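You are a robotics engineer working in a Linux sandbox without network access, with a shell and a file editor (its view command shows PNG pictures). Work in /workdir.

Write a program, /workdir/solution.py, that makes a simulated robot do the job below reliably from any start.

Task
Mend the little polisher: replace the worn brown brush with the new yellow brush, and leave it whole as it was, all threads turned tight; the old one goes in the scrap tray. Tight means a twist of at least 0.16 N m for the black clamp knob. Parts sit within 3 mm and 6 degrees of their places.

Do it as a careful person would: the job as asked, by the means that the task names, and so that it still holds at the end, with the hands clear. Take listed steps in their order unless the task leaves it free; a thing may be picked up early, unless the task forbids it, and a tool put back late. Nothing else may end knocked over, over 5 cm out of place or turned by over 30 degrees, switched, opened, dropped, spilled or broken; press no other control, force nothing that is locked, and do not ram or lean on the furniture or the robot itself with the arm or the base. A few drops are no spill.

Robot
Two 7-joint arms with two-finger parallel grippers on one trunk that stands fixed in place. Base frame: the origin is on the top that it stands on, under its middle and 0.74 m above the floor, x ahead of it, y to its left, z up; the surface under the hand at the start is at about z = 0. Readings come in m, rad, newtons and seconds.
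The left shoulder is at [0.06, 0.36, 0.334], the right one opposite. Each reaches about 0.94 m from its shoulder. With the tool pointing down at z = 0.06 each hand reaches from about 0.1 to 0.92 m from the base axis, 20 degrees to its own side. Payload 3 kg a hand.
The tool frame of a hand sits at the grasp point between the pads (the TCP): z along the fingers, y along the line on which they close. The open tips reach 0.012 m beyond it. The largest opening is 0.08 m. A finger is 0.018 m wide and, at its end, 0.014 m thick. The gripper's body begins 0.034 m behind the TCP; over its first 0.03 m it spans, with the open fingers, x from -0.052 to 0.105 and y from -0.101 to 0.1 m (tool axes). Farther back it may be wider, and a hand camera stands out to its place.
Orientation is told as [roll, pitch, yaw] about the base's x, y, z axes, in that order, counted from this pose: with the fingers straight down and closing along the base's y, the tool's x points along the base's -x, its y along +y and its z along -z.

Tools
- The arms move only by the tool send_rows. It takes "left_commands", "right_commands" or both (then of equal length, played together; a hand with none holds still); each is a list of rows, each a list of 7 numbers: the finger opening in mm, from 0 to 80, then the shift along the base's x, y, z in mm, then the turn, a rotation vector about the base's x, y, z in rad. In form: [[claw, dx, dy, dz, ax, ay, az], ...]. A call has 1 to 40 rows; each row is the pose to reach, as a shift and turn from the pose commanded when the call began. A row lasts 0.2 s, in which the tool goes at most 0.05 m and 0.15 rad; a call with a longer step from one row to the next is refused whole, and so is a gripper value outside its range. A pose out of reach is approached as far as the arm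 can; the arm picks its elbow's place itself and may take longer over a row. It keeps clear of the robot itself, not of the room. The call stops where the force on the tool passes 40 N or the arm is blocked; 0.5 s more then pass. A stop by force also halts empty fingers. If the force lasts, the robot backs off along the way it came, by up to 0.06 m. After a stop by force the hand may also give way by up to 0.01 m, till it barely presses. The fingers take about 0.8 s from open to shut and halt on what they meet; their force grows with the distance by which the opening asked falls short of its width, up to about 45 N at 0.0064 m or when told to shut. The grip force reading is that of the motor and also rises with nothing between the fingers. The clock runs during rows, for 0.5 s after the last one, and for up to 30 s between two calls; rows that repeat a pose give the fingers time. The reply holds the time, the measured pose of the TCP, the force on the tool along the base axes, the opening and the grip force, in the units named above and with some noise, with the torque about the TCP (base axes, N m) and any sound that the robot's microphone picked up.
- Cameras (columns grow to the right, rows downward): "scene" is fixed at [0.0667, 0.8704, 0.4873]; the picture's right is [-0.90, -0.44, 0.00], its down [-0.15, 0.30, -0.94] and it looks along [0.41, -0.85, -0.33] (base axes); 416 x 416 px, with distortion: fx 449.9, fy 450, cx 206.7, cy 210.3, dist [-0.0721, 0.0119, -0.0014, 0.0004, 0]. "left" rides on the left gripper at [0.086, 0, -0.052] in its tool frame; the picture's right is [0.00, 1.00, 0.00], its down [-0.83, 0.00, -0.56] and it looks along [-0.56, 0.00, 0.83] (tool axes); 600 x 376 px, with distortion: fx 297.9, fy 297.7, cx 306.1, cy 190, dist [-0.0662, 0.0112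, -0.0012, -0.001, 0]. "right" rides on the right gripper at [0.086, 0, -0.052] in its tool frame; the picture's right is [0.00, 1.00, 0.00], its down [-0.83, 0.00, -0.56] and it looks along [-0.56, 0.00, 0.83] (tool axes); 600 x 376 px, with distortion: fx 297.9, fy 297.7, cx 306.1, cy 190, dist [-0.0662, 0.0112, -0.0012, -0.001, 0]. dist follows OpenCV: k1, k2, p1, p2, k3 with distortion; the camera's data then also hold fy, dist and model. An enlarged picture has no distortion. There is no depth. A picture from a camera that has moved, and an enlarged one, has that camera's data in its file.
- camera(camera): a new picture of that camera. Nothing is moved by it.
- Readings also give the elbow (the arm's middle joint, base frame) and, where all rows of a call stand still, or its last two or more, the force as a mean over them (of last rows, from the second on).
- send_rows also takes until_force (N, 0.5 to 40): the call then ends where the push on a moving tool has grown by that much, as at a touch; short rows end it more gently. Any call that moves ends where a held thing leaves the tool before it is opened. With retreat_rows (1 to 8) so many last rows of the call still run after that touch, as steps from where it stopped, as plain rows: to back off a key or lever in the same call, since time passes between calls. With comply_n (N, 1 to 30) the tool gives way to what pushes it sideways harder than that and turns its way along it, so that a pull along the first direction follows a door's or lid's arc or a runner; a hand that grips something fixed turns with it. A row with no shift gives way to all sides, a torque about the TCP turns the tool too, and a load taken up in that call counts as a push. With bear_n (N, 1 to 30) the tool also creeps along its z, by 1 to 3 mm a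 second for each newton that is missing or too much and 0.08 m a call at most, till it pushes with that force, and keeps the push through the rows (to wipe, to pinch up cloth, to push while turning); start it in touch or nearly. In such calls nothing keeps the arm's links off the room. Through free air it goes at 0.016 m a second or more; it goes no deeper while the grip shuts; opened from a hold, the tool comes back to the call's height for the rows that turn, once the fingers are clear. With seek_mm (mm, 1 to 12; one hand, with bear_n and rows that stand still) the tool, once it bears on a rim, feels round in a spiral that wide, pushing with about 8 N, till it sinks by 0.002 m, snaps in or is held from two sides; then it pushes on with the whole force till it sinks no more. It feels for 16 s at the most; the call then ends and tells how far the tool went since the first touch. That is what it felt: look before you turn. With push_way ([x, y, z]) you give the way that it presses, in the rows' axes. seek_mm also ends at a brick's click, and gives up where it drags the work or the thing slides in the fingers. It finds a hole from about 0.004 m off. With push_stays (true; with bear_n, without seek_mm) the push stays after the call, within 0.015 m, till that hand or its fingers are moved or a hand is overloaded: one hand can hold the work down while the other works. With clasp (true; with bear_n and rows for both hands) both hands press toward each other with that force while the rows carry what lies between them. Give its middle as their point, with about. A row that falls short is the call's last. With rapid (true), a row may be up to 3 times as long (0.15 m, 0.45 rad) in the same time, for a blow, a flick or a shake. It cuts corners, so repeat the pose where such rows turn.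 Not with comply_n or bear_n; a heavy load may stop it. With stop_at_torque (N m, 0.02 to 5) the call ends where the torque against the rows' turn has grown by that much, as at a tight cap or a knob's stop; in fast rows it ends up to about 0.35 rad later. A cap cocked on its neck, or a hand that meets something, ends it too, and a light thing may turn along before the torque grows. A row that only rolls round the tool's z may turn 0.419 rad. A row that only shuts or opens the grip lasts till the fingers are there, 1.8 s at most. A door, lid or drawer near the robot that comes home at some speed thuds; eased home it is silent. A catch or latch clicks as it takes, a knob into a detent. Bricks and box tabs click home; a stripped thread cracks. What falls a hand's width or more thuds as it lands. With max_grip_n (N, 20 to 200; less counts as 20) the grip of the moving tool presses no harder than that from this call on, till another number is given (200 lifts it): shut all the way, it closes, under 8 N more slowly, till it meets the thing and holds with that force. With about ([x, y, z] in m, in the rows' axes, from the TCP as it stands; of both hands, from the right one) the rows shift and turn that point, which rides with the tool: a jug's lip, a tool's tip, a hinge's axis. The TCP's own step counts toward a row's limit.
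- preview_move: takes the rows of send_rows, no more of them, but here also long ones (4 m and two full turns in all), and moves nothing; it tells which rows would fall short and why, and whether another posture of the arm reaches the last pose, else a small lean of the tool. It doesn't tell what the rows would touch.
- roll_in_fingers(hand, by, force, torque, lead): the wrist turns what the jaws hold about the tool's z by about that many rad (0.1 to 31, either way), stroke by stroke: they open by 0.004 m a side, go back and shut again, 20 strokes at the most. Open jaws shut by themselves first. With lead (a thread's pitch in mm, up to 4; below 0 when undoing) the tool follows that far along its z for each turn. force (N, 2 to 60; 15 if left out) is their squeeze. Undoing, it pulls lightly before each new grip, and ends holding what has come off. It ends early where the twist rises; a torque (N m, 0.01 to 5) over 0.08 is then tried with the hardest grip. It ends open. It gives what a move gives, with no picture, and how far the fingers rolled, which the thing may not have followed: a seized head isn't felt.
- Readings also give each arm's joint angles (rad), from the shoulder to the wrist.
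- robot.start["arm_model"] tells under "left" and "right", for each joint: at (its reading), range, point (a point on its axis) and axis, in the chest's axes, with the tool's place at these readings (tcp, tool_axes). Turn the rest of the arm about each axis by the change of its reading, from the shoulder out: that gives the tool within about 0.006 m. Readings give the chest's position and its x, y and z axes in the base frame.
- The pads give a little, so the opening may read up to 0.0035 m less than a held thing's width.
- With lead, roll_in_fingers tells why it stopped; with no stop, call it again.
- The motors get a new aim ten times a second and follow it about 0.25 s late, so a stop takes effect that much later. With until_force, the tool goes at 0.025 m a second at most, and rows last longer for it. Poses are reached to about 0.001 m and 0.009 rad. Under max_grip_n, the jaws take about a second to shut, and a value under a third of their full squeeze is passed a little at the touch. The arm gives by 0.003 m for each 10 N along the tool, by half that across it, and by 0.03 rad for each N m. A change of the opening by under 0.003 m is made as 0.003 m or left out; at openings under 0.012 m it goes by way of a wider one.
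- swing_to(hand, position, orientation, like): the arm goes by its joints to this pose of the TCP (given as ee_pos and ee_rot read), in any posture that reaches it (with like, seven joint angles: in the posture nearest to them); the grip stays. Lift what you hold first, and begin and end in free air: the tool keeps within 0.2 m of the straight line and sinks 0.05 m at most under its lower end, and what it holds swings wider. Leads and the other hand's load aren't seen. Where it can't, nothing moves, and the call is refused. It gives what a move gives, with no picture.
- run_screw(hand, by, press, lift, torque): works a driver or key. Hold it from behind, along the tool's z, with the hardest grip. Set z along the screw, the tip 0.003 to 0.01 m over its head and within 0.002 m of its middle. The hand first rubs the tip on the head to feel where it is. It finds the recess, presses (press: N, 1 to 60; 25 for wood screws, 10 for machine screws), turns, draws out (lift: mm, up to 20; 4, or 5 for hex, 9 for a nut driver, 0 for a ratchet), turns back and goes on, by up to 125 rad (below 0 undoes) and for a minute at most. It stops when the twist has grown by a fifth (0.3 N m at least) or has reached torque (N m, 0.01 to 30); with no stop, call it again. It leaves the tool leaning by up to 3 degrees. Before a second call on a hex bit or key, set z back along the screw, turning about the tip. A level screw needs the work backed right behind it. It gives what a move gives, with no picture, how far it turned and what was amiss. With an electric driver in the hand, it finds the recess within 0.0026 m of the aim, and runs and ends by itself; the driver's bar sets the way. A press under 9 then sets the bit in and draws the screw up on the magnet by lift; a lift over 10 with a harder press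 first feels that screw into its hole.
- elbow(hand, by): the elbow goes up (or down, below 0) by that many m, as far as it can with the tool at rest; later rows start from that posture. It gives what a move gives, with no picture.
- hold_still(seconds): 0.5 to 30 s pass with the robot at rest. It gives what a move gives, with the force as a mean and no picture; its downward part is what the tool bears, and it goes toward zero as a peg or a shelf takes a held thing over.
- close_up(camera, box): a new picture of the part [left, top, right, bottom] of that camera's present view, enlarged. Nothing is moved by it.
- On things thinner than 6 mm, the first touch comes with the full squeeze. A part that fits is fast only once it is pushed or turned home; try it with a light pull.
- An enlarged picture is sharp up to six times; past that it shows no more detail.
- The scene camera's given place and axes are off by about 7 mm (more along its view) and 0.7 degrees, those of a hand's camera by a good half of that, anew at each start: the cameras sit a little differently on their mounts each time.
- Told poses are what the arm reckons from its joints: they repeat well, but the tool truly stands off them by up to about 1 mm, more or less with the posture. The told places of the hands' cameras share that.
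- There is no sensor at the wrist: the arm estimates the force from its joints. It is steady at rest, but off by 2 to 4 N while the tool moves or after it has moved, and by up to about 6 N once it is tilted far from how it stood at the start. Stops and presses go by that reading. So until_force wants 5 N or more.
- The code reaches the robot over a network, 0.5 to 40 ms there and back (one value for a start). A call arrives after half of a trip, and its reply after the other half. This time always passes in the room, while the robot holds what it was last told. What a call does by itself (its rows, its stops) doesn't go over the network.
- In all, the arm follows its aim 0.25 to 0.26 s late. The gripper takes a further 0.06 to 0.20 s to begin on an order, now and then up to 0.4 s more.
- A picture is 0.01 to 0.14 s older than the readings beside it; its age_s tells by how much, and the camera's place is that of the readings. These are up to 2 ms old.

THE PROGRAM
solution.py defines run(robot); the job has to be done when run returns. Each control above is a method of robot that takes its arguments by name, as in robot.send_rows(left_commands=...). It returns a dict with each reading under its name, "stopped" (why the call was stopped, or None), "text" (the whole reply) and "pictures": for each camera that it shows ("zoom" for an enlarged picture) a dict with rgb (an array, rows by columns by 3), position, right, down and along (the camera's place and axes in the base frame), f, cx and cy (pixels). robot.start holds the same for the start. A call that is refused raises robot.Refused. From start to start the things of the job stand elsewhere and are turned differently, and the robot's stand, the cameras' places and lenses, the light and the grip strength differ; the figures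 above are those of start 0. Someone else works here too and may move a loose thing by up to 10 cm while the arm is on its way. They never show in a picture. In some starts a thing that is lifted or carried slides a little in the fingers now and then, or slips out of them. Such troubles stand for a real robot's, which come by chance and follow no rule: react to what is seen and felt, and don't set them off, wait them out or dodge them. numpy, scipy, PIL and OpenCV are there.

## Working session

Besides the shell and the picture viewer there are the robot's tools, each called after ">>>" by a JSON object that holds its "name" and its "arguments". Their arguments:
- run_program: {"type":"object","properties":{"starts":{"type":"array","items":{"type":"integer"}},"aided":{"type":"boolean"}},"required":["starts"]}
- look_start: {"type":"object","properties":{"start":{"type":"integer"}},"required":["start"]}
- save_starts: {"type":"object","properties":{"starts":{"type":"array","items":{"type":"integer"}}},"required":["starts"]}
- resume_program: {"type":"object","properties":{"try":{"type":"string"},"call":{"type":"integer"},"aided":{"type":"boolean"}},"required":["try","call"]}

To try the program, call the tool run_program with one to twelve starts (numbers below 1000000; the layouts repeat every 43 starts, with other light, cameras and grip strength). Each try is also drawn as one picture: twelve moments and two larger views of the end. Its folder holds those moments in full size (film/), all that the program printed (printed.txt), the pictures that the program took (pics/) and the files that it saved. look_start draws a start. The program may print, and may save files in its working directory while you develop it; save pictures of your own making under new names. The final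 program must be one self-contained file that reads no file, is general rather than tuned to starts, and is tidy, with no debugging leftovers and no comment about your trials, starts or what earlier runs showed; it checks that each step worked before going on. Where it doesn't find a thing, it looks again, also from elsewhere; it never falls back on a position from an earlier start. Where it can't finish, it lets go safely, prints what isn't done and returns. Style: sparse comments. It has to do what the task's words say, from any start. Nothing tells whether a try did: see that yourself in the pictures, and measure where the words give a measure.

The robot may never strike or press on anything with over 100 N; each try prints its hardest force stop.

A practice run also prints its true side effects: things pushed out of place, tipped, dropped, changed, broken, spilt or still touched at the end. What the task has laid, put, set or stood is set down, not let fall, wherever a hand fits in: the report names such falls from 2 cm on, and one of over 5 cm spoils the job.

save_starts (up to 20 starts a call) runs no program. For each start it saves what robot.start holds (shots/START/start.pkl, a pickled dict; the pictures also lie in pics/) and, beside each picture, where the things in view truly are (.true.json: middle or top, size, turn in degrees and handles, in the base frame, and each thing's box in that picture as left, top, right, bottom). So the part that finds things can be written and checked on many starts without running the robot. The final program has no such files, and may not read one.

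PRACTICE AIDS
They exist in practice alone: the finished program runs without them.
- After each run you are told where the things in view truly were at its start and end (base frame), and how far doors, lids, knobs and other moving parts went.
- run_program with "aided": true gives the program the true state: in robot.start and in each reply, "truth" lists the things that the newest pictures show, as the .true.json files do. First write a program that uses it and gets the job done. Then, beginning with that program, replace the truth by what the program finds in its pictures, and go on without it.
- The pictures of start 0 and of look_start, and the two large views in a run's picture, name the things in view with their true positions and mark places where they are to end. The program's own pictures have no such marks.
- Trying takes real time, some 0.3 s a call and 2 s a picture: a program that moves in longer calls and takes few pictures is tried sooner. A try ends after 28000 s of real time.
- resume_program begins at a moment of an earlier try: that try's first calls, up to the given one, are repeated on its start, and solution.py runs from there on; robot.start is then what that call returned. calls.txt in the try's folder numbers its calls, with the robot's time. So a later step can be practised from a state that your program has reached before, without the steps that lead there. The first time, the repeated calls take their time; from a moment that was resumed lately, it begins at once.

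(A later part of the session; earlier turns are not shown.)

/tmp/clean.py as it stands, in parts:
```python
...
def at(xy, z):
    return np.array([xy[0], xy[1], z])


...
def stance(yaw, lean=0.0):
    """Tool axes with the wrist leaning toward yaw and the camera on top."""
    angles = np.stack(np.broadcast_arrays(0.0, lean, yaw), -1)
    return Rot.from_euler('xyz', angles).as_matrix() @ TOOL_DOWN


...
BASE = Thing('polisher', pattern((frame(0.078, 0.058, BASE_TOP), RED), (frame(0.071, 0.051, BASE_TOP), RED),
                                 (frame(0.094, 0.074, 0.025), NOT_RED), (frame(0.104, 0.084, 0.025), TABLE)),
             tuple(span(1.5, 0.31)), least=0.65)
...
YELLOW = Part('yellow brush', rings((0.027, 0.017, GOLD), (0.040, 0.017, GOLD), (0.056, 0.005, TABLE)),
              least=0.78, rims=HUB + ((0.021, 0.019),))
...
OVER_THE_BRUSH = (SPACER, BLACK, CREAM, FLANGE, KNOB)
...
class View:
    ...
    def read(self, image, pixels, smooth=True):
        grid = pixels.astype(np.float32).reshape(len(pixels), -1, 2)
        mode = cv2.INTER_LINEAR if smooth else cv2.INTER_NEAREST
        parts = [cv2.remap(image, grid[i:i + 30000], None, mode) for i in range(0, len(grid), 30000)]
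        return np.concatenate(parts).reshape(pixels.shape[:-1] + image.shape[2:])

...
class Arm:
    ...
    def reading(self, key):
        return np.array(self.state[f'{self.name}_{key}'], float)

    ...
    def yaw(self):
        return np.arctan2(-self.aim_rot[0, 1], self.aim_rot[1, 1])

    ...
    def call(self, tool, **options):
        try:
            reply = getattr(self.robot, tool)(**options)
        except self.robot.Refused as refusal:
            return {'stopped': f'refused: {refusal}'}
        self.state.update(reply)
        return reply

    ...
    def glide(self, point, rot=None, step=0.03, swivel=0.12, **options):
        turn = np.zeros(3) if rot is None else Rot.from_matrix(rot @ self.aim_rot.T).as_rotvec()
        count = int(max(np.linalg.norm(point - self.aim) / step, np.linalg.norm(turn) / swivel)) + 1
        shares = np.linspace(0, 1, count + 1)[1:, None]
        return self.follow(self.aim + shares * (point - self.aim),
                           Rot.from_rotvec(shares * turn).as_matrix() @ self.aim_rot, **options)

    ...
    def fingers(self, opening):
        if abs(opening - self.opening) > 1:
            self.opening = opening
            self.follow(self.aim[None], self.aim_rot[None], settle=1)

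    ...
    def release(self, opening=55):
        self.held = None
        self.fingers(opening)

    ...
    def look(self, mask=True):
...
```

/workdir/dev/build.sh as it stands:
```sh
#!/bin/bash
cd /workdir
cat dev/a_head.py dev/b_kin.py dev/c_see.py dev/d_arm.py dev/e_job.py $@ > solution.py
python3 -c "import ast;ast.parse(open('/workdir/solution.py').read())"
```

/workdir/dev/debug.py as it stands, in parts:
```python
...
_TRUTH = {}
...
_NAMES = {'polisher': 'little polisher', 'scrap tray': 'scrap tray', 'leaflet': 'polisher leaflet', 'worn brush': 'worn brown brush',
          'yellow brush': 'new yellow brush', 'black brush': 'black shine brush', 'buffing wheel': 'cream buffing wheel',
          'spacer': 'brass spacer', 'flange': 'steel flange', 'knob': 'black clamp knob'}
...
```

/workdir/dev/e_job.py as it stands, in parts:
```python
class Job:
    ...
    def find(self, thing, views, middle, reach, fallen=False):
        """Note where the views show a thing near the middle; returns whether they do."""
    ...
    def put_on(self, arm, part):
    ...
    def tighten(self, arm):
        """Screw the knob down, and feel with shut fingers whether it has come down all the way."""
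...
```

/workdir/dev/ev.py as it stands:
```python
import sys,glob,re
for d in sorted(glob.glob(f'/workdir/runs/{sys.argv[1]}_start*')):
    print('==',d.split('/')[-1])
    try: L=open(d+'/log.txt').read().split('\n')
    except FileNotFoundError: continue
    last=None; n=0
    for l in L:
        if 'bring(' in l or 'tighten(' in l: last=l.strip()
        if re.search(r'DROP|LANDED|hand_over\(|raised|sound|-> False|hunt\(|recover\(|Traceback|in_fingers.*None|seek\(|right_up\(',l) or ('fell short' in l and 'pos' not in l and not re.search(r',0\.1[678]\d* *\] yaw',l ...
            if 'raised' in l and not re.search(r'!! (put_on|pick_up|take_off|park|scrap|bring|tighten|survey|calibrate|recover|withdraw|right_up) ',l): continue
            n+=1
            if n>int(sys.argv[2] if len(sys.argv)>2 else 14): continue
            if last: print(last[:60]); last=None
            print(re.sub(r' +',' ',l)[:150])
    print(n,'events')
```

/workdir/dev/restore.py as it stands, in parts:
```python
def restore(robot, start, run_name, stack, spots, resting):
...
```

```bash
cd /workdir; sed -n '/bring(knob,polisher/,$p' runs/030_start211/log.txt | grep -v "  fit(" | cut -c1-210 | head -50; echo; sed -n '/tighten(/,$p' runs/030_start202/log.txt | grep -v "grasp(\|vault\|roll(" | cut -c1-200 | head -8;  grep "roll(" runs/030_start202/log.txt | cut -c1-130
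```

```text
 553.2 #299 bring(knob,polisher)
 553.2 #299  choose(knob,polisher) -> (right,0.0000,polisher) cpu 0.1
 553.2 #299  pick_up(right,knob,0.0000)
 553.2 #299   travel(right,[ 0.2509,-0.0741, 0.22  ],0.5323,0.0000)
 558.2 #301   find(knob,(view54),[ 0.2509,-0.0741, 0.    ],(0.1300,0.1300)) -> True spot=[ 0.2513,-0.0744, 0.    ] err_mm=[1.3 0.6] cpu 0.0
 560.3 #303   measure_part(view55,knob) -> knob spot=[ 0.25  ,-0.0749, 0.    ] err_mm=[-0.   0.1] cpu 0.3
 564.9 #306   grasp(right,knob,0.0375) -> True cpu 0.0
 566.3 #307  pick_up -> True
 566.3 #307  put_on(right,knob)
 566.3 #307   reach_spindle(right,knob)
 566.3 #307    lookout(right,[0.3164,0.0219,0.159 ],0.0280,0.9798,0.0000)
 566.3 #308     travel(right,[ 0.3828,-0.0227, 0.22  ],0.9798,0.0000)
 570.2 #310    lookout -> view57
 570.2 #310    measure_spindle(view57) -> True spot=[ 0.3165, 0.0226,-0.7725] err_mm=[0.5 0.6] cpu 0.1
 570.2 #310   reach_spindle -> 0.9798
 574.3 #313     [send_rows right pos=[0.3161,0.0234,0.1833] F=[-0.3,-1.2, 1.3] w=0.0381 stop=stopped in row 5 (right hand): the force on the tool changed by as muc]
 585.2 #314      [send_rows right pos=[0.3136,0.0183,0.1806] F=[ 0.8,-1.4, 1.6] w=0.0374 stop=stopped in row 2 (right hand): it sank and bears again, or is held fro]
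 585.2 #314   seek(right) -> None cpu 0.0
 586.2 #315     [send_rows right pos=[0.314 ,0.0185,0.1806] F=[0. ,0. ,0.8] w=0.0374 stop=stopped in row 2 (right hand): the force on the tool changed by as muc]
 587.4 #316   tighten(right)
 590.9 #319       [sound thud]
 593.6 #321     grasp(right,knob) -> False cpu 0.0
 593.6 #321    spin(right,[ 0.3165, 0.0226,-0.7725],-30) -> False cpu 0.1
 593.6 #321   !! tighten raised Slip <<run_path>.Arm object at 0x7f006d3e60d0> line 1233
 593.6 #321  !! put_on raised Slip <<run_path>.Arm object at 0x7f006d3e60d0> line 1233
 593.6 #321  recover(knob,right,[0.3171,0.0231,0.1801])
 596.9 #323   straddle(right,knob,0.9805,0.1660)
 596.9 #323    travel(right,[0.3165,0.0226,0.22  ],0.9805,0.0000)
 603.7 #325   straddle -> True
 606.4 #327   grasp(right,knob) -> False cpu 0.0
 608.9 #330   find(knob,(view58),[0.3171,0.0231,0.1801],(0.1300,0.1300)) -> False cpu 0.2
 608.9 #330   hunt(right,knob,[0.3171,0.0231,0.1801])
 608.9 #330    travel(right,[0.4171,0.0231,0.38  ],3.0707,0.6000)
 616.6 #333    find(knob,(view59),[0.4171,0.0231,0.38  ],(0.3500,0.3500)) -> False cpu 1.0
 616.6 #333    travel(right,[0.3896,0.2095,0.38  ],3.4464,0.6000)
 620.5 #335    find(knob,(view60),[0.3896,0.2095,0.38  ],(0.3500,0.3500)) -> True spot=[ 0.3133,-0.0798, 0.    ] err_mm=[ 2.4213e+03 -8.0000e-01] cpu 0.1
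 620.5 #335   hunt -> True
 620.5 #335  choose(knob,polisher) -> (right,0.0000,polisher) cpu 0.2
 620.5 #335  pick_up(right,knob,0.0000)
 620.5 #335   travel(right,[ 0.3133,-0.0798, 0.22  ],0.9861,0.0000)
 628.8 #338     [off aim [1.0049,0.3714,0.4   ] 0.004]
 628.8 #338   find(knob,(view61),[ 0.3133,-0.0798, 0.    ],(0.1300,0.1300)) -> False spot=[ 0.3133,-0.0798, 0.    ] err_mm=[ 2.4213e+03 -8.0000e-01] cpu 0.2
 628.8 #338   hunt(right,knob,[ 0.3133,-0.0798, 0.    ])
 628.8 #338    travel(right,[ 0.4133,-0.0798, 0.38  ],-0.9793,0.6000)
 635.8 #341    find(knob,(view62),[ 0.4133,-0.0798, 0.38  ],(0.3500,0.3500)) -> True spot=[ 0.0598,-0.4341, 0.    ] err_mm=[2167.8 -355.1] cpu 0.1
 635.8 #341   hunt -> True
 635.8 #341  !! pick_up raised Again  line 1113
 635.8 #341  !! choose raised Trouble neither arm can reach the knob line 972
 635.8 #341 !! bring raised Trouble neither arm can reach the knob line 972
 635.8 #341 withdraw()

 594.7 #330   tighten(left)
 681.0 #387    spin(left,[ 0.2763,-0.1434, 1.2331],-30) -> True cpu 0.9
 723.0 #388       [roll_in_fingers left pos=[ 0.2762,-0.1437, 0.1729] F=[ 0.2,-1.5,-0.2] w=0.0585 stop=the twist at the wrist rose to the torque asked for]
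 740.1 #389       [roll_in_fingers left pos=[ 0.2759,-0.144 , 0.1733] F=[ 0.5,-0.8, 0.2] w=0.0576 stop=the twist at the wrist rose to the torque asked for]
 804.0 #390       [roll_in_fingers left pos=[ 0.2762,-0.1438, 0.1758] F=[-1.1,-0.8,-0.5] w=0.0576 stop=the twist at the wrist rose to the torque asked for]
 820.4 #391       [roll_in_fingers left pos=[ 0.2762,-0.1439, 0.1757] F=[-0.2, 0.2,-0.5] w=0.0576 stop=the twist at the wrist rose to the torque asked for]
 865.9 #392       [roll_in_fingers left pos=[ 0.2756,-0.143 , 0.1787] F=[-1. ,-1.2,-1.8] w=0.0570 stop=the twist at the wrist rose to the torque asked for]
 912.4 #393       [roll_in_fingers left pos=[ 0.2747,-0.1433, 0.1791] F=[ 0.1,-1.9,-1.3] w=0.0573 stop=the twist at the wrist rose to the torque asked for]
 185.8 #118   roll(left,-12) -> (it has come off its thread and is still held,2.0940) cpu 0.0
 723.0 #388    roll(left,15) -> (the twist at the wrist rose to the torque asked for,8.9360) cpu 0.1
 740.1 #389    roll(left,15) -> (the twist at the wrist rose to the torque asked for,1.0120) cpu 0.1
 804.0 #390    roll(left,15) -> (the twist at the wrist rose to the torque asked for,4.9390) cpu 0.1
 820.4 #391    roll(left,15) -> (the twist at the wrist rose to the torque asked for,1.0120) cpu 0.0
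 865.9 #392    roll(left,15) -> (the twist at the wrist rose to the torque asked for,8.3250) cpu 0.1
 912.4 #393    roll(left,15) -> (the twist at the wrist rose to the torque asked for,3.0720) cpu 0.1
 944.2 #394    roll(left,15) -> (the twist at the wrist rose to the torque asked for,4.1190) cpu 0.1
1007.5 #395    roll(left,15) -> (,14.3120) cpu 0.1
1047.0 #396    roll(left,15) -> (the twist at the wrist rose to the torque asked for,4.4850) cpu 0.1
1103.5 #397    roll(left,15) -> (the twist at the wrist rose to the torque asked for,9.3720) cpu 0.1
```

```bash
cd /workdir && python3 dev/ev.py 030 6 | cut -c1-190
```

```text
== 030_start200
427.7 #228 bring(spacer,polisher)
 440.5 #236 grasp(left,spacer,0.0290) -> False cpu 0.0
 440.5 #236 !! pick_up raised Again line 1134
 443.4 #238 !! pick_up raised Again line 1113
614.6 #337   tighten(right)
 668.0 #372 [send_rows right pos=[0.2785,0.1388,0.1762] F=[-0.8,-3.3, 0.2] w=0.0375 stop=stopped in row 8 (right hand): the torque grew by the amount 
4 events
== 030_start201
63.7 #43  bring(knob,None)
 204.5 #128 find(yellow brush,(view16),[ 0.188 ,-0.2371, 0. ],(0.1200,0.1200)) -> False spot=[ 0.188 ,-0.2371, 0. ] err_mm=[ 0. -1.1] cpu 0.0
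394.1 #223 bring(spacer,polisher)
 407.4 #231 grasp(left,spacer,0.0290) -> False cpu 0.0
 407.4 #231 !! pick_up raised Again line 1134
 410.4 #233 !! pick_up raised Again line 1113
552.1 #323 bring(knob,polisher)
 579.8 #339 [send_rows left pos=[ 0.2101,-0.0559, 0.1803] F=[ 1.6,-1.1, 4.4] w=0.0378 stop=stopped in row 2 (left hand): it sank and bears again, or i
 579.8 #339 seek(left) -> None cpu 0.0
6 events
== 030_start202
343.6 #189 bring(worn brush,scrap tray)
 348.8 #191 find(spacer,(view25),[ 0.075 ,-0.1248, 0. ],(0.1200,0.1200)) -> False spot=[ 0.075 ,-0.1248, 0. ] err_mm=[0. 0.2] cpu 0.0
381.8 #206 bring(yellow brush,polisher)
 394.2 #212 find(spacer,(view29),[ 0.075 ,-0.1248, 0. ],(0.1200,0.1200)) -> False spot=[ 0.075 ,-0.1248, 0. ] err_mm=[0. 0.2] cpu 0.0
 408.1 #222 find(spacer,(view32),[ 0.075 ,-0.1248, 0. ],(0.1200,0.1200)) -> False spot=[ 0.075 ,-0.1248, 0. ] err_mm=[0. 0.2] cpu 0.0
594.7 #330   tighten(left)
1103.5 #397 !! tighten raised Trouble the knob doesn't come tight line 1239
1103.5 #397 !! put_on raised Trouble the knob doesn't come tight line 1239
1103.5 #397 !! bring raised Trouble the knob doesn't come tight line 1239
6 events
== 030_start203
64.8 #44  bring(knob,None)
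 213.8 #129 find(yellow brush,(view16),[ 0.3427,-0.3158, 0. ],(0.1200,0.1200)) -> False spot=[ 0.3427,-0.3158, 0. ] err_mm=[-0.3 2.2] cpu 0.0
1 events
== 030_start204
330.9 #184 bring(worn brush,scrap tray)
 337.6 #187 find(spacer,(view25),[ 0.1506,-0.0507, 0. ],(0.1200,0.1200)) -> False spot=[ 0.1506,-0.0507, 0. ] err_mm=[0.6 0.3] cpu 0.0
370.8 #202 bring(yellow brush,polisher)
 385.5 #211 grasp(left,yellow brush,0.0300) -> False cpu 0.0
 385.5 #211 !! pick_up raised Again line 1134
 390.0 #214 !! pick_up raised Again line 1113
 393.0 #215 [fell short left at [ 0.1902,-0.2442, 0.2198] yaw 0.27 wanted [ 0.2047,-0.265 , 0.22 ] rot 0.41 q [0.93 ,0.435,0.267,1.862,0.754,1.115,1.0
 393.7 #216 [fell short left at [ 0.1902,-0.2442, 0.2199] yaw 0.27 wanted [ 0.1902,-0.2442, 0.36 ] rot 0.00 q [0.93 ,0.433,0.267,1.864,0.756,1.114,1.0
11 events
== 030_start205
238.5 #145 bring(buffing wheel,None)
 257.6 #154 [swing_to right pos=[0.3159,0.1915,0.3605] F=[-1.9, 0.1, 0.2] w=0.0310 stop=refused: it found no way there; nothing moved]
 260.3 #155 [fell short right at [0.298 ,0.1909,0.36 ] yaw 3.06 wanted [0.125,0.15 ,0.36 ] rot 2.92 q [ 1.114, 0.099, 0.253, 1.983,-0.911, 1.143,-1.26
 260.3 #155 vault(right,[0.125 ,0.15 ,0.0738],-0.3000,0.7854) -> fell short cpu 0.1
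 266.6 #158 !! park raised Again line 618
281.1 #166 bring(black brush,None)
 304.5 #175 [swing_to right pos=[0.3159,0.191 ,0.3603] F=[ 0.4,-0.4,-0.7] w=0.0312 stop=refused: it found no way there; nothing moved]
 306.9 #176 [fell short right at [0.2924,0.1859,0.3598] yaw 3.07 wanted [0.15 ,0.125,0.36 ] rot 2.17 q [ 0.119, 0.332, 1.381, 1.977,-1.155, 1.365,-1.1
15 events
== 030_start206
0 events
== 030_start207
398.2 #211 bring(yellow brush,polisher)
 413.0 #220 grasp(left,yellow brush,0.0300) -> False cpu 0.0
 413.0 #220 !! pick_up raised Again line 1134
 415.8 #222 !! pick_up raised Again line 1113
3 events
== 030_start208
483.5 #265 bring(buffing wheel,polisher)
 525.3 #291 !! put_on raised Again line 1222
594.7 #337 bring(knob,polisher)
 634.1 #358 [send_rows left pos=[ 0.2664,-0.1067, 0.1803] F=[ 0.4, 1. ,-0.6] w=0.0373 stop=stopped in row 2 (left hand): it sank and bears again, or i
 634.1 #358 seek(left) -> None cpu 0.0
636.3 #360   tighten(left)
 671.5 #385 [send_rows left pos=[ 0.2665,-0.107 , 0.1777] F=[ 0.7, 1.7,-1.1] w=0.0374 stop=stopped in row 4 (left hand): the torque grew by the amount
4 events
== 030_start209
69.5 #45  bring(knob,None)
 89.1 #57 [fell short left at [ 0.2127,-0.2152, 0.1729] yaw -0.66 wanted [ 0.2127,-0.2154, 0.1736] rot 0.45 q [ 1.396, 0.347,-0.087, 2.04 , 0.044, 0.7
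 96.0 #62 [fell short left at [ 0.2129,-0.2152, 0.1737] yaw -0.69 wanted [ 0.2127,-0.2154, 0.174 ] rot 0.48 q [ 1.372, 0.34 ,-0.063, 2.051, 0.033, 0.7
 102.7 #67 [fell short left at [ 0.2134,-0.2155, 0.1744] yaw -0.71 wanted [ 0.2127,-0.2154, 0.1745] rot 0.50 q [ 1.365, 0.344,-0.056, 2.042, 0.026, 0.
 109.7 #72 [fell short left at [ 0.2131,-0.2152, 0.1749] yaw -0.73 wanted [ 0.2127,-0.2154, 0.1749] rot 0.52 q [ 1.388, 0.342,-0.079, 2.042, 0.038, 0.
 117.2 #77 [fell short left at [ 0.213 ,-0.2156, 0.1751] yaw -0.74 wanted [ 0.2127,-0.2154, 0.1754] rot 0.53 q [ 1.735, 0.377,-0.44 , 2.035, 0.223, 0.
 124.1 #82 [fell short left at [ 0.2132,-0.2156, 0.1758] yaw -0.75 wanted [ 0.2127,-0.2154, 0.1759] rot 0.54 q [ 1.733, 0.375,-0.438, 2.035, 0.227, 0.
26 events
== 030_start210
354.2 #189 bring(worn brush,scrap tray)
 358.4 #191 find(spacer,(view25),[ 0.1999,-0.2248, 0. ],(0.1200,0.1200)) -> False spot=[ 0.1999,-0.2248, 0. ] err_mm=[-0.1 0.2] cpu 0.0
392.7 #206 bring(yellow brush,polisher)
 434.8 #234 !! put_on raised Again line 1222
 448.7 #242 find(spacer,(view34),[ 0.1999,-0.2248, 0. ],(0.1200,0.1200)) -> False spot=[ 0.1999,-0.2248, 0. ] err_mm=[-0.1 0.2] cpu 0.0
 450.3 #244 find(spacer,(view35),[ 0.1999,-0.2248, 0. ],(0.1200,0.1200)) -> False spot=[ 0.1999,-0.2248, 0. ] err_mm=[-0.1 0.2] cpu 0.0
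511.5 #279 bring(black brush,polisher)
 527.0 #290 [send_rows left pos=[0.3004,0.3248,0.2105] F=[-0.4,-0.4,-4.7] w=0.0205 stop=stopped in row 7 (left hand): the held thing left the tool; th
 527.0 #290 [sound thud]
12 events
== 030_start211
553.2 #299 bring(knob,polisher)
 585.2 #314 [send_rows right pos=[0.3136,0.0183,0.1806] F=[ 0.8,-1.4, 1.6] w=0.0374 stop=stopped in row 2 (right hand): it sank and bears again, or is
 585.2 #314 seek(right) -> None cpu 0.0
587.4 #316   tighten(right)
 590.9 #319 [sound thud]
 593.6 #321 grasp(right,knob) -> False cpu 0.0
 593.6 #321 spin(right,[ 0.3165, 0.0226,-0.7725],-30) -> False cpu 0.1
 593.6 #321 !! tighten raised Slip <<run_path>.Arm object at 0x7f006d3e60d0> line 1233
16 events
```

```bash
cd /workdir && for f in runs/02[1348]_*/log.txt runs/030*/log.txt; do python3 - $f <<'E'
import sys,re
L=open(sys.argv[1]).read()
i=L.rfind('put_on(left,knob)'); j=L.rfind('put_on(right,knob)'); i=max(i,j)
if i>0:
    S=L[i:]; S=S[:S.find('tighten(')]
    sp=re.findall(r'measure_spindle.*spot=\[([^\]]*)\] err_mm=\[([^\]]*)\]',S)[-1]; yaw=re.findall(r'reach_spindle -> (\S+)',S)[-1]
    s=[float(x) for x in sp[0].split(',')]
    T=[[float(x) for x in m[0].split(',')]+[float(m[1])] for m in re.findall(r'send_rows \w+ pos=\[([^\]]*)\].*?w=([\d.]+)',S)]
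    R=[[float(x) for x in m.split(',')] for m in re.findall(r'roll_in_fingers \w+ pos=\[([^\]]*)\]',L[i:])]
    rr=re.findall(r'roll\(\w+,15\) -> \(.*,([\d.]+)\)',L[i:])
    print(sys.argv[1][5:17],'err',sp[1],'yaw',yaw[:5],[(round(1000*(t[0]-s[0]),1),round(1000*(t[1]-s[1]),1),t[2],t[3]) for t in T],'rollz',[r[2] for r in R[:3]],[x[:3] for x in rr[:4]])
E
done | cut -c1-250
```

```text
021_start102 err 0.3 0.3 yaw -1.21 [(0.0, 0.9, 0.1804, 0.0375)] rollz [0.1716, 0.1713] ['7.7', '0.0']
021_start103 err  0.4 -0.2 yaw -1.25 [(-0.4, 0.6, 0.1796, 0.0372)] rollz [0.1712, 0.1704, 0.1695] ['7.9', '0.8', '0.3']
021_start104 err -1.1 -0.7 yaw -1.23 [(-0.2, 0.7, 0.183, 0.0382), (-0.1, 2.0, 0.1798, 0.0382), (-0.1, 2.0, 0.1798, 0.0382)] rollz [0.1727, 0.1726] ['7.7', '0.0']
021_start105 err -0.4  0.5 yaw -1.11 [(-0.1, -0.1, 0.18, 0.0372)] rollz [0.171, 0.1706] ['7.4', '0.3']
021_start3/l err 0.4 0.4 yaw -1.41 [(-0.2, 0.2, 0.1804, 0.0372)] rollz [0.1742, 0.1773, 0.1767] ['9.0', '4.9', '3.2', '0.3']
021_start9/l err -0.2  0.6 yaw -0.95 [(0.0, 0.5, 0.1819, 0.0374)] rollz [0.1714, 0.171] ['7.7', '0.0']
023_start107 err -0.4  0.2 yaw -1.31 [(0.6, -0.3, 0.1792, 0.0375)] rollz [0.1714, 0.1711] ['7.4', '0.0']
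023_start108 err 0.  0.9 yaw -1.44 [(-0.4, 0.1, 0.1803, 0.0376)] rollz [0.1735, 0.1735] ['10.', '0.4']
023_start109 err -0.6 -0.7 yaw -1.69 [(0.1, 0.4, 0.1802, 0.0381)] rollz [0.1702, 0.1699] ['14.', '1.9', '0.3']
023_start110 err 0.  0.1 yaw -1.08 [(0.3, 0.1, 0.1829, 0.0378), (0.0, 0.0, 0.1799, 0.0374), (0.0, 0.0, 0.1799, 0.0374)] rollz [0.1721, 0.1716] ['8.3', '0.5']
023_start112 err -0.1 -0.2 yaw -0.99 [(-0.2, -0.3, 0.1834, 0.0378), (-0.5, 1.2, 0.18, 0.0378), (-0.5, 1.2, 0.18, 0.0378)] rollz [0.172, 0.1718] ['8.2', '0.0']
024_start101 err -0.7  0.2 yaw 0.922 [(-0.1, -0.7, 0.1803, 0.0372)] rollz [0.1719, 0.1718] ['8.0', '0.0']
024_start110 err -0.5  0.  yaw -1.08 [(0.2, 0.9, 0.18, 0.0381)] rollz [0.1717, 0.1715, 0.1714] ['7.7', '0.8', '0.5']
028_start6/l err  0.1 -0.6 yaw 1.009 [(-0.2, -0.4, 0.1798, 0.0374)] rollz [0.1718, 0.1714] ['8.0', '0.3']
030_start200 err -0.2 -0.1 yaw 1.159 [(-0.3, -0.6, 0.18, 0.0375)] rollz [0.1732, 0.1731] ['14.', '3.0', '0.0']
030_start201 err -0.4 -0.5 yaw -1.22 [(0.2, 0.2, 0.183, 0.038), (-0.5, 0.6, 0.1803, 0.0378), (-0.5, 0.6, 0.1803, 0.0378)] rollz [0.1716, 0.1715] ['7.9', '0.3']
030_start202 err 0.3 0.6 yaw -1.16 [(-0.2, 0.5, 0.18, 0.0372)] rollz [0.1729, 0.1733, 0.1758] ['8.9', '1.0', '4.9', '1.0']
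030_start203 err -0.4  0.2 yaw -1.16 [(-0.5, 0.4, 0.1796, 0.0378)] rollz [0.1717, 0.1717] ['7.7', '0.3']
030_start204 err 1.2 0.5 yaw -0.99 [(-1.2, 0.7, 0.1807, 0.0374)] rollz [0.1718, 0.1716, 0.1713] ['7.4', '2.7', '0.0']
030_start205 err  0.2 -0.6 yaw 1.137 [(-0.7, -0.3, 0.1794, 0.0374)] rollz [0.172, 0.1718] ['7.6', '0.3']
030_start206 err -0.5 -0.7 yaw 1.313 [(0.5, -0.4, 0.1817, 0.0373)] rollz [0.1729, 0.1724] ['7.7', '0.3']
030_start207 err -0.2  0.3 yaw -0.96 [(0.4, -0.3, 0.1807, 0.0375)] rollz [0.1734, 0.1732, 0.1734] ['8.0', '0.8', '0.9', '0.5']
030_start208 err -0.1 -0.4 yaw -1.15 [(-0.6, -0.1, 0.183, 0.0373), (-0.5, 0.7, 0.1803, 0.0373), (-0.4, 0.7, 0.1803, 0.0373)] rollz [0.1736, 0.1735] ['14.', '10.', '0.4']
030_start209 err -0.3  0.1 yaw -1.45 [(-0.1, 0.2, 0.1796, 0.0378)] rollz [0.1715, 0.1713] ['7.9', '0.0']
030_start210 err -0.2  0.1 yaw -0.97 [(-0.1, 0.2, 0.1801, 0.0374)] rollz [0.1723, 0.172] ['8.0', '0.0']
030_start211 err 0.5 0.6 yaw 0.979 [(-0.4, 0.8, 0.1833, 0.0381), (-2.9, -4.3, 0.1806, 0.0374), (-2.5, -4.1, 0.1806, 0.0374)] rollz [] []
```

>>> {"name": "save_starts", "arguments": {"starts": [202,211]}}

```text
shots/202: start.pkl, pics/000_scene.true.json, pics/000_right.true.json, pics/000_left.true.json
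shots/211: start.pkl, pics/000_scene.true.json, pics/000_right.true.json, pics/000_left.true.json
```

```bash
cd /workdir && grep -B12 "put_on raised Again" runs/030_start208/log.txt runs/030_start210/log.txt | grep -v "  fit(.*0.003" | sed 's/^runs.030_//' | cut -c1-210; grep -c "put_on raised Again" runs/02[134]*/log.txt | grep -v ":0"
```

```text
start208/log.txt- 510.4 #279    lookout -> view47
start208/log.txt- 510.4 #279    measure_spindle(view47) -> True spot=[ 0.2673,-0.1083,-1.4063] err_mm=[ 0.3 -1.3] cpu 0.1
start208/log.txt- 510.4 #279   reach_spindle -> 0.8818
start208/log.txt- 512.1 #281    fit(view48,buffing wheel,[ 0.2667,-0.1083, 0.2116],(0.0050,0.0010,0,0,0,0),arr(3, 3)) -> ([-0.0007, 0.0001, 0.    , 0.    , 0.    , 0.    ],0.2228) cpu 0.1
start208/log.txt- 512.1 #281    fit(view48,buffing wheel,[ 0.2667,-0.1083, 0.2116],(0.0060,0.0010,0.0070,0,0.3000,0),arr(3, 3)) -> ([ 0.0002,-0.0002,-0.0071, 0.    , 0.0386, 0.    ],0.5573) cpu 0.4
start208/log.txt- 512.1 #281   in_fingers(right) -> 0.0000 cpu 0.5
start208/log.txt- 516.5 #283     [send_rows right pos=[ 0.2672,-0.1078, 0.1569] F=[-1.2, 3.9, 0.5] w=0.0293 stop=stopped in row 10 (right hand): the force on the tool changed by as mu]
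start208/log.txt- 518.3 #285     [send_rows right pos=[ 0.2673,-0.1076, 0.1569] F=[-1., 4., 0.] w=0.0293 stop=stopped in row 1 (right hand): the force on the tool changed by as muc]
start208/log.txt- 520.1 #287     [send_rows right pos=[ 0.2673,-0.1075, 0.1569] F=[-1.1, 3.8, 0.2] w=0.0293 stop=stopped in row 1 (right hand): the force on the tool changed by as muc]
start208/log.txt- 521.9 #289     [send_rows right pos=[ 0.2673,-0.1075, 0.1569] F=[-1.3, 3.7, 0.3] w=0.0293 stop=stopped in row 1 (right hand): the force on the tool changed by as muc]
start208/log.txt- 522.6 #290   lift(right,0.2118)
start208/log.txt: 525.3 #291  !! put_on raised Again  line 1222
--
start210/log.txt- 410.9 #218    lookout -> view32
start210/log.txt- 410.9 #218    measure_spindle(view32) -> True spot=[ 0.3716,-0.1002, 1.0792] err_mm=[ 0.6 -0.2] cpu 0.1
start210/log.txt- 410.9 #218   reach_spindle -> 1.1232
start210/log.txt- 412.9 #220    fit(view33,yellow brush,[ 0.3716,-0.1002, 0.2118],(0.0050,0.0010,0,0,0,0),arr(3, 3)) -> ([ 0.0003,-0.    , 0.    , 0.    , 0.    , 0.    ],0.6964) cpu 0.0
start210/log.txt- 412.9 #220    fit(view33,yellow brush,[ 0.3716,-0.1002, 0.2118],(0.0060,0.0010,0.0070,0,0.3000,0),arr(3, 3)) -> ([ 0.0002,-0.    , 0.0002, 0.    ,-0.0128, 0.    ],0.8107) cpu 0.3
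start210/log.txt- 412.9 #220   in_fingers(left) -> 0.0003 cpu 0.4
start210/log.txt- 420.9 #223     [send_rows left pos=[ 0.3714,-0.1006, 0.0848] F=[ 2.2,-0.6, 0.7] w=0.0298 stop=stopped in row 3 (left hand): the force on the tool changed by as much]
start210/log.txt- 423.4 #226     [send_rows left pos=[ 0.3714,-0.1005, 0.0848] F=[ 2. ,-0.3, 0.4] w=0.0298 stop=stopped in row 3 (left hand): the force on the tool changed by as much]
start210/log.txt- 425.9 #229     [send_rows left pos=[ 0.3714,-0.1006, 0.0848] F=[ 2.2,-0.2, 0.7] w=0.0298 stop=stopped in row 3 (left hand): the force on the tool changed by as much]
start210/log.txt- 428.5 #232     [send_rows left pos=[ 0.3713,-0.1005, 0.0848] F=[ 1.8,-0.3, 0.6] w=0.0298 stop=stopped in row 3 (left hand): the force on the tool changed by as much]
start210/log.txt- 429.2 #233   lift(left,0.2118)
start210/log.txt: 434.8 #234  !! put_on raised Again  line 1222
--
start210/log.txt- 549.3 #306    lookout -> view52
start210/log.txt- 549.3 #306    measure_spindle(view52) -> True spot=[ 0.3711,-0.1002, 1.0792] err_mm=[ 0.1 -0.2] cpu 0.1
start210/log.txt- 549.3 #306   reach_spindle -> -3.2262
start210/log.txt- 551.2 #308    fit(view53,black brush,[ 0.371 ,-0.0996, 0.2117],(0.0050,0.0010,0,0,0,0),arr(3, 3)) -> ([-0.0021,-0.    , 0.    , 0.    , 0.    , 0.    ],0.4260) cpu 0.1
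start210/log.txt- 551.2 #308    fit(view53,black brush,[ 0.371 ,-0.0996, 0.2117],(0.0060,0.0010,0.0070,0,0.3000,0),arr(3, 3)) -> ([-0.0007,-0.    ,-0.0047, 0.    , 0.0092, 0.    ],0.5941) cpu 0.4
start210/log.txt- 551.2 #308   in_fingers(left) -> -0.0021 cpu 0.6
start210/log.txt- 556.9 #310     [send_rows left pos=[ 0.3701,-0.1002, 0.1281] F=[3.2,0.1,0.7] w=0.0295 stop=stopped in row 14 (left hand): the force on the tool changed by as muc]
start210/log.txt- 559.5 #313     [send_rows left pos=[ 0.3704,-0.1003, 0.1278] F=[1.9,0.7,0.6] w=0.0295 stop=stopped in row 3 (left hand): the force on the tool changed by as much]
start210/log.txt- 562.0 #316     [send_rows left pos=[ 0.3704,-0.1005, 0.1278] F=[ 2. , 0.7,-0.1] w=0.0295 stop=stopped in row 3 (left hand): the force on the tool changed by as much]
start210/log.txt- 564.5 #319     [send_rows left pos=[ 0.3703,-0.1008, 0.1275] F=[ 1.4, 1. ,-0.4] w=0.0295 stop=stopped in row 3 (left hand): the force on the tool changed by as much]
start210/log.txt- 565.3 #320   lift(left,0.2118)
start210/log.txt: 569.2 #321  !! put_on raised Again  line 1222
runs/021_start107/log.txt:5
runs/023_start110/log.txt:1
```

```bash
cd /workdir && sed -n '385,389p' runs/030_start202/calls.txt; cat > dev/x7.py <<'E'


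def _run(robot):
    job = restore(robot, 202, '030_start202', [YELLOW, *OVER_THE_BRUSH], {BASE: (0.2763, -0.1434, 1.23)}, ('right',))
    arm = job.arms[0]
    print('start', arm.pos, arm.yaw)
    r = arm.call('roll_in_fingers', hand=arm.name, by=15, force=25, lead=1.25, torque=0.3)
    print(r['text'][:900].replace('\n', ' | '))
    arm.aim, arm.aim_rot, arm.opening = arm.pos, arm.rot, 1000 * arm.width
    mid = arm.yaw

    def sweep(way, limit, n=40):
        arm.release(50)
        arm.glide(at(job.spots[BASE], 0.172), stance(mid - 0.3 * way), settle=1)
        m0 = arm.reading('moment')[2]
        arm.fingers(0)
        out = [f'open {m0:.2f} shut {arm.reading("moment")[2]:.2f} w {arm.width:.4f} g {arm.reading("grasp_force")}']
        y0 = arm.yaw
        for k in range(1, n):
            arm.glide(arm.aim, stance(y0 + way * 0.04 * k), settle=1)
            m = arm.reading('moment')[2]
            out.append(f'{m:.2f}/{1000 * arm.width:.1f}')
            if abs(m - m0) > limit:
                break
        print(way, ' '.join(out))
        arm.release(50)
        arm.look()
        print('  released', arm.reading('moment')[2], {k: _TRUTH[_NAMES[k]]['yaw'] for k in ('knob', 'polisher')})

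    arm.look()
    print({k: _TRUTH[_NAMES[k]]['yaw'] for k in ('knob', 'polisher')})
    sweep(-1, 0.35)
    sweep(1, 0.9, 25)
    sweep(-1, 0.35)
    sweep(-1, 0.9)
    sweep(1, 0.9, 25)
E
dev/build.sh dev/debug.py dev/restore.py dev/x7.py
```

```text
385 678.5 s send_rows
386 679.6 s send_rows
387 681.0 s send_rows
388 723.0 s roll_in_fingers
389 740.1 s roll_in_fingers
```

>>> {"name": "resume_program", "arguments": {"try": "030_start202", "call": 387, "aided": true}}

```text
start 202: the program ran to its end; ended at 852 s after 141 calls; force stops 0; side effects: none; picture: runs/032_start202/film.png
truly, at the start (base frame, m): little polisher middle [0.276, -0.144, 0.085], turned -110.0 degrees; new yellow brush middle [0.236, -0.392, 0.015], turned -6.0 degrees; black shine brush middle [0.276, -0.144, 0.102], turned -110.0 degrees; cream buffing wheel middle [0.276, -0.144, 0.131], turned -110.0 degrees; steel flange middle [0.276, -0.144, 0.152], turned -110.0 degrees; black clamp knob middle [0.276, -0.144, 0.169], turned -110.0 degrees; worn brown brush middle [0.276, -0.144, 0.061], turned -110.0 degrees; scrap tray top [0.26, 0.135, 0.004], turned -90.0 degrees; polisher leaflet middle [0.593, -0.117, 0.133], turned -97.0 degrees
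truly, at the end (base frame, m): little polisher middle [0.276, -0.144, 0.085], turned -110.0 degrees; new yellow brush middle [0.276, -0.144, 0.061], turned 47.0 degrees; black shine brush middle [0.276, -0.144, 0.102], turned -119.0 degrees; cream buffing wheel middle [0.276, -0.144, 0.131], turned -109.0 degrees; steel flange middle [0.276, -0.144, 0.152], turned 138.0 degrees; black clamp knob middle [0.276, -0.144, 0.169], turned -117.0 degrees; worn brown brush middle [0.257, 0.138, 0.019], turned 148.0 degrees; polisher leaflet middle [0.593, -0.117, 0.133], turned -97.0 degrees; scrap tray middle [0.26, 0.135, 0.011], turned -90.0 degrees
0.91] | left_moment: [0.16, 0.04, 0.0] | left_width: 0.0588 | left_grasp_force: 0.1 | left_joint angles: [0.572, 0.279, 0.597, 2.215, -0.248, 0.712, -0.939] | left_elbow: [0.1631, 0.238, 0.6191] | right_ee_pos: [0.1251, -0.5909, 0.4199] | right_ee_rot: [0.0, 0.785, -1.302] | right_wrist_force: [0.2, -0.5, -2.4] | right_mean force: [0.14, -0.52, -2.46] | right_moment: [0.23, 0.07, -0.04] | right_width: 0.0552 | right_grasp_force: 0.1 | right_joint angles: [-1.307, -0.464, 0.007, 2.311, 0.003, 2.08, 0.0] | right_elbow: [0.0431, -0.2941, 0.6531] | chest position: [-0.0001, 0.0, 0.3338] | chest axes: [[1.0, 0.0, 0.0], [0.0, 1.0, 0.0], [0.0, 0.0, 1.0]] | fingers rolled: 7.749 | strokes: 5 | stopped: the twist at the wrist rose to the torque asked for
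{'knob': -171.0, 'polisher': -110.0}
-1 open -0.12 shut -0.11 w 0.0381 g 32.9 0.23/38.1 0.10/38.1 0.16/37.8 0.16/37.5 0.17/37.2 0.68/37.2
  released 0.15 {'knob': -171.0, 'polisher': -110.0}
1 open 0.03 shut -0.02 w 0.0381 g 32.9 -0.29/38.1 -0.20/38.1 -0.29/38.1 -0.21/38.1 -0.08/38.1 -0.02/38.1 -0.15/38.1 -0.05/38.1 -0.11/38.1 -0.09/38.1 -0.08/38.1 -0.18/38.1 -0.15/38.1 -0.11/38.1 0.09/38.1 0.04/38.1 -0.06/38.1 -0.01/38.1 0.01/38.1 0.03/38.1 -0.04/38.1 -0.03/38.1 -0.04/38.1 0.01/38.1
  released 0.0 {'knob': -117.0, 'polisher': -110.0}
-1 open 0.10 shut 0.09 w 0.0381 g 32.4 0.04/38.1 0.03/38.1 0.04/38.1 0.04/38.1 0.21/38.1 0.10/38.1 0.12/38.1 0.05/38.1 0.08/38.1 0.09/38.1 0.07/38.1 0.10/38.1 0.16/38.1 0.17/38.1 0.15/38.1 0.21/38.1 0.24/38.1 0.31/38.1 0.29/38.1 0.20/38.1 0.21/38.1 0.26/38.1 0.36/38.1 0.36/38.1 0.48/38.1
  released 0.1 {'knob': -171.0, 'polisher': -110.0}
-1 open 0.17 shut 0.21 w 0.0381 g 32.5 0.45/38.1 0.36/38.1 0.31/37.8 0.14/37.5 0.07/37.2 0.55/37.2 0.86/37.2 0.84/37.5 0.50/37.8 0.43/38.1 0.53/38.1 0.33/38.1 0.41/38.1 0.30/38.1 0.20/38.1 0.24/37.8 0.03/37.8 0.05/37.2 0.40/37.2 0.66/37.2 0.46/37.5 0.49/37.8 0.45/38.1 0.54/38.1 0.27/38.1 0.37/38.1 0.40/38.1 0.42/38.1 0.28/37.8 0.29/37.8 0.29/37.5 0.71/37.2 0.78/37.2 0.65/37.5 0.59/37.8 0.51/38.1 0.64/38.1 0.46/38.1 0.35/38.1
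  released 0.05 {'knob': -171.0, 'polisher': -110.0}
1 open 0.01 shut 0.00 w 0.0381 g 32.8 -0.24/38.1 -0.20/38.1 -0.26/38.1 -0.32/38.1 -0.35/38.1 -0.20/38.1 -0.15/38.1 -0.13/38.1 -0.05/38.1 -0.07/38.1 -0.06/38.1 -0.02/38.1 -0.03/38.1 0.00/38.1 0.06/38.1 0.09/38.1 0.05/38.1 0.05/38.1 0.07/38.1 0.02/38.1 -0.02/38.1 0.01/38.1 -0.02/38.1 0.04/38.1
  released 0.02 {'knob': -117.0, 'polisher': -110.0}
calls 141 pics 6 time 851.7 cpu 4
```

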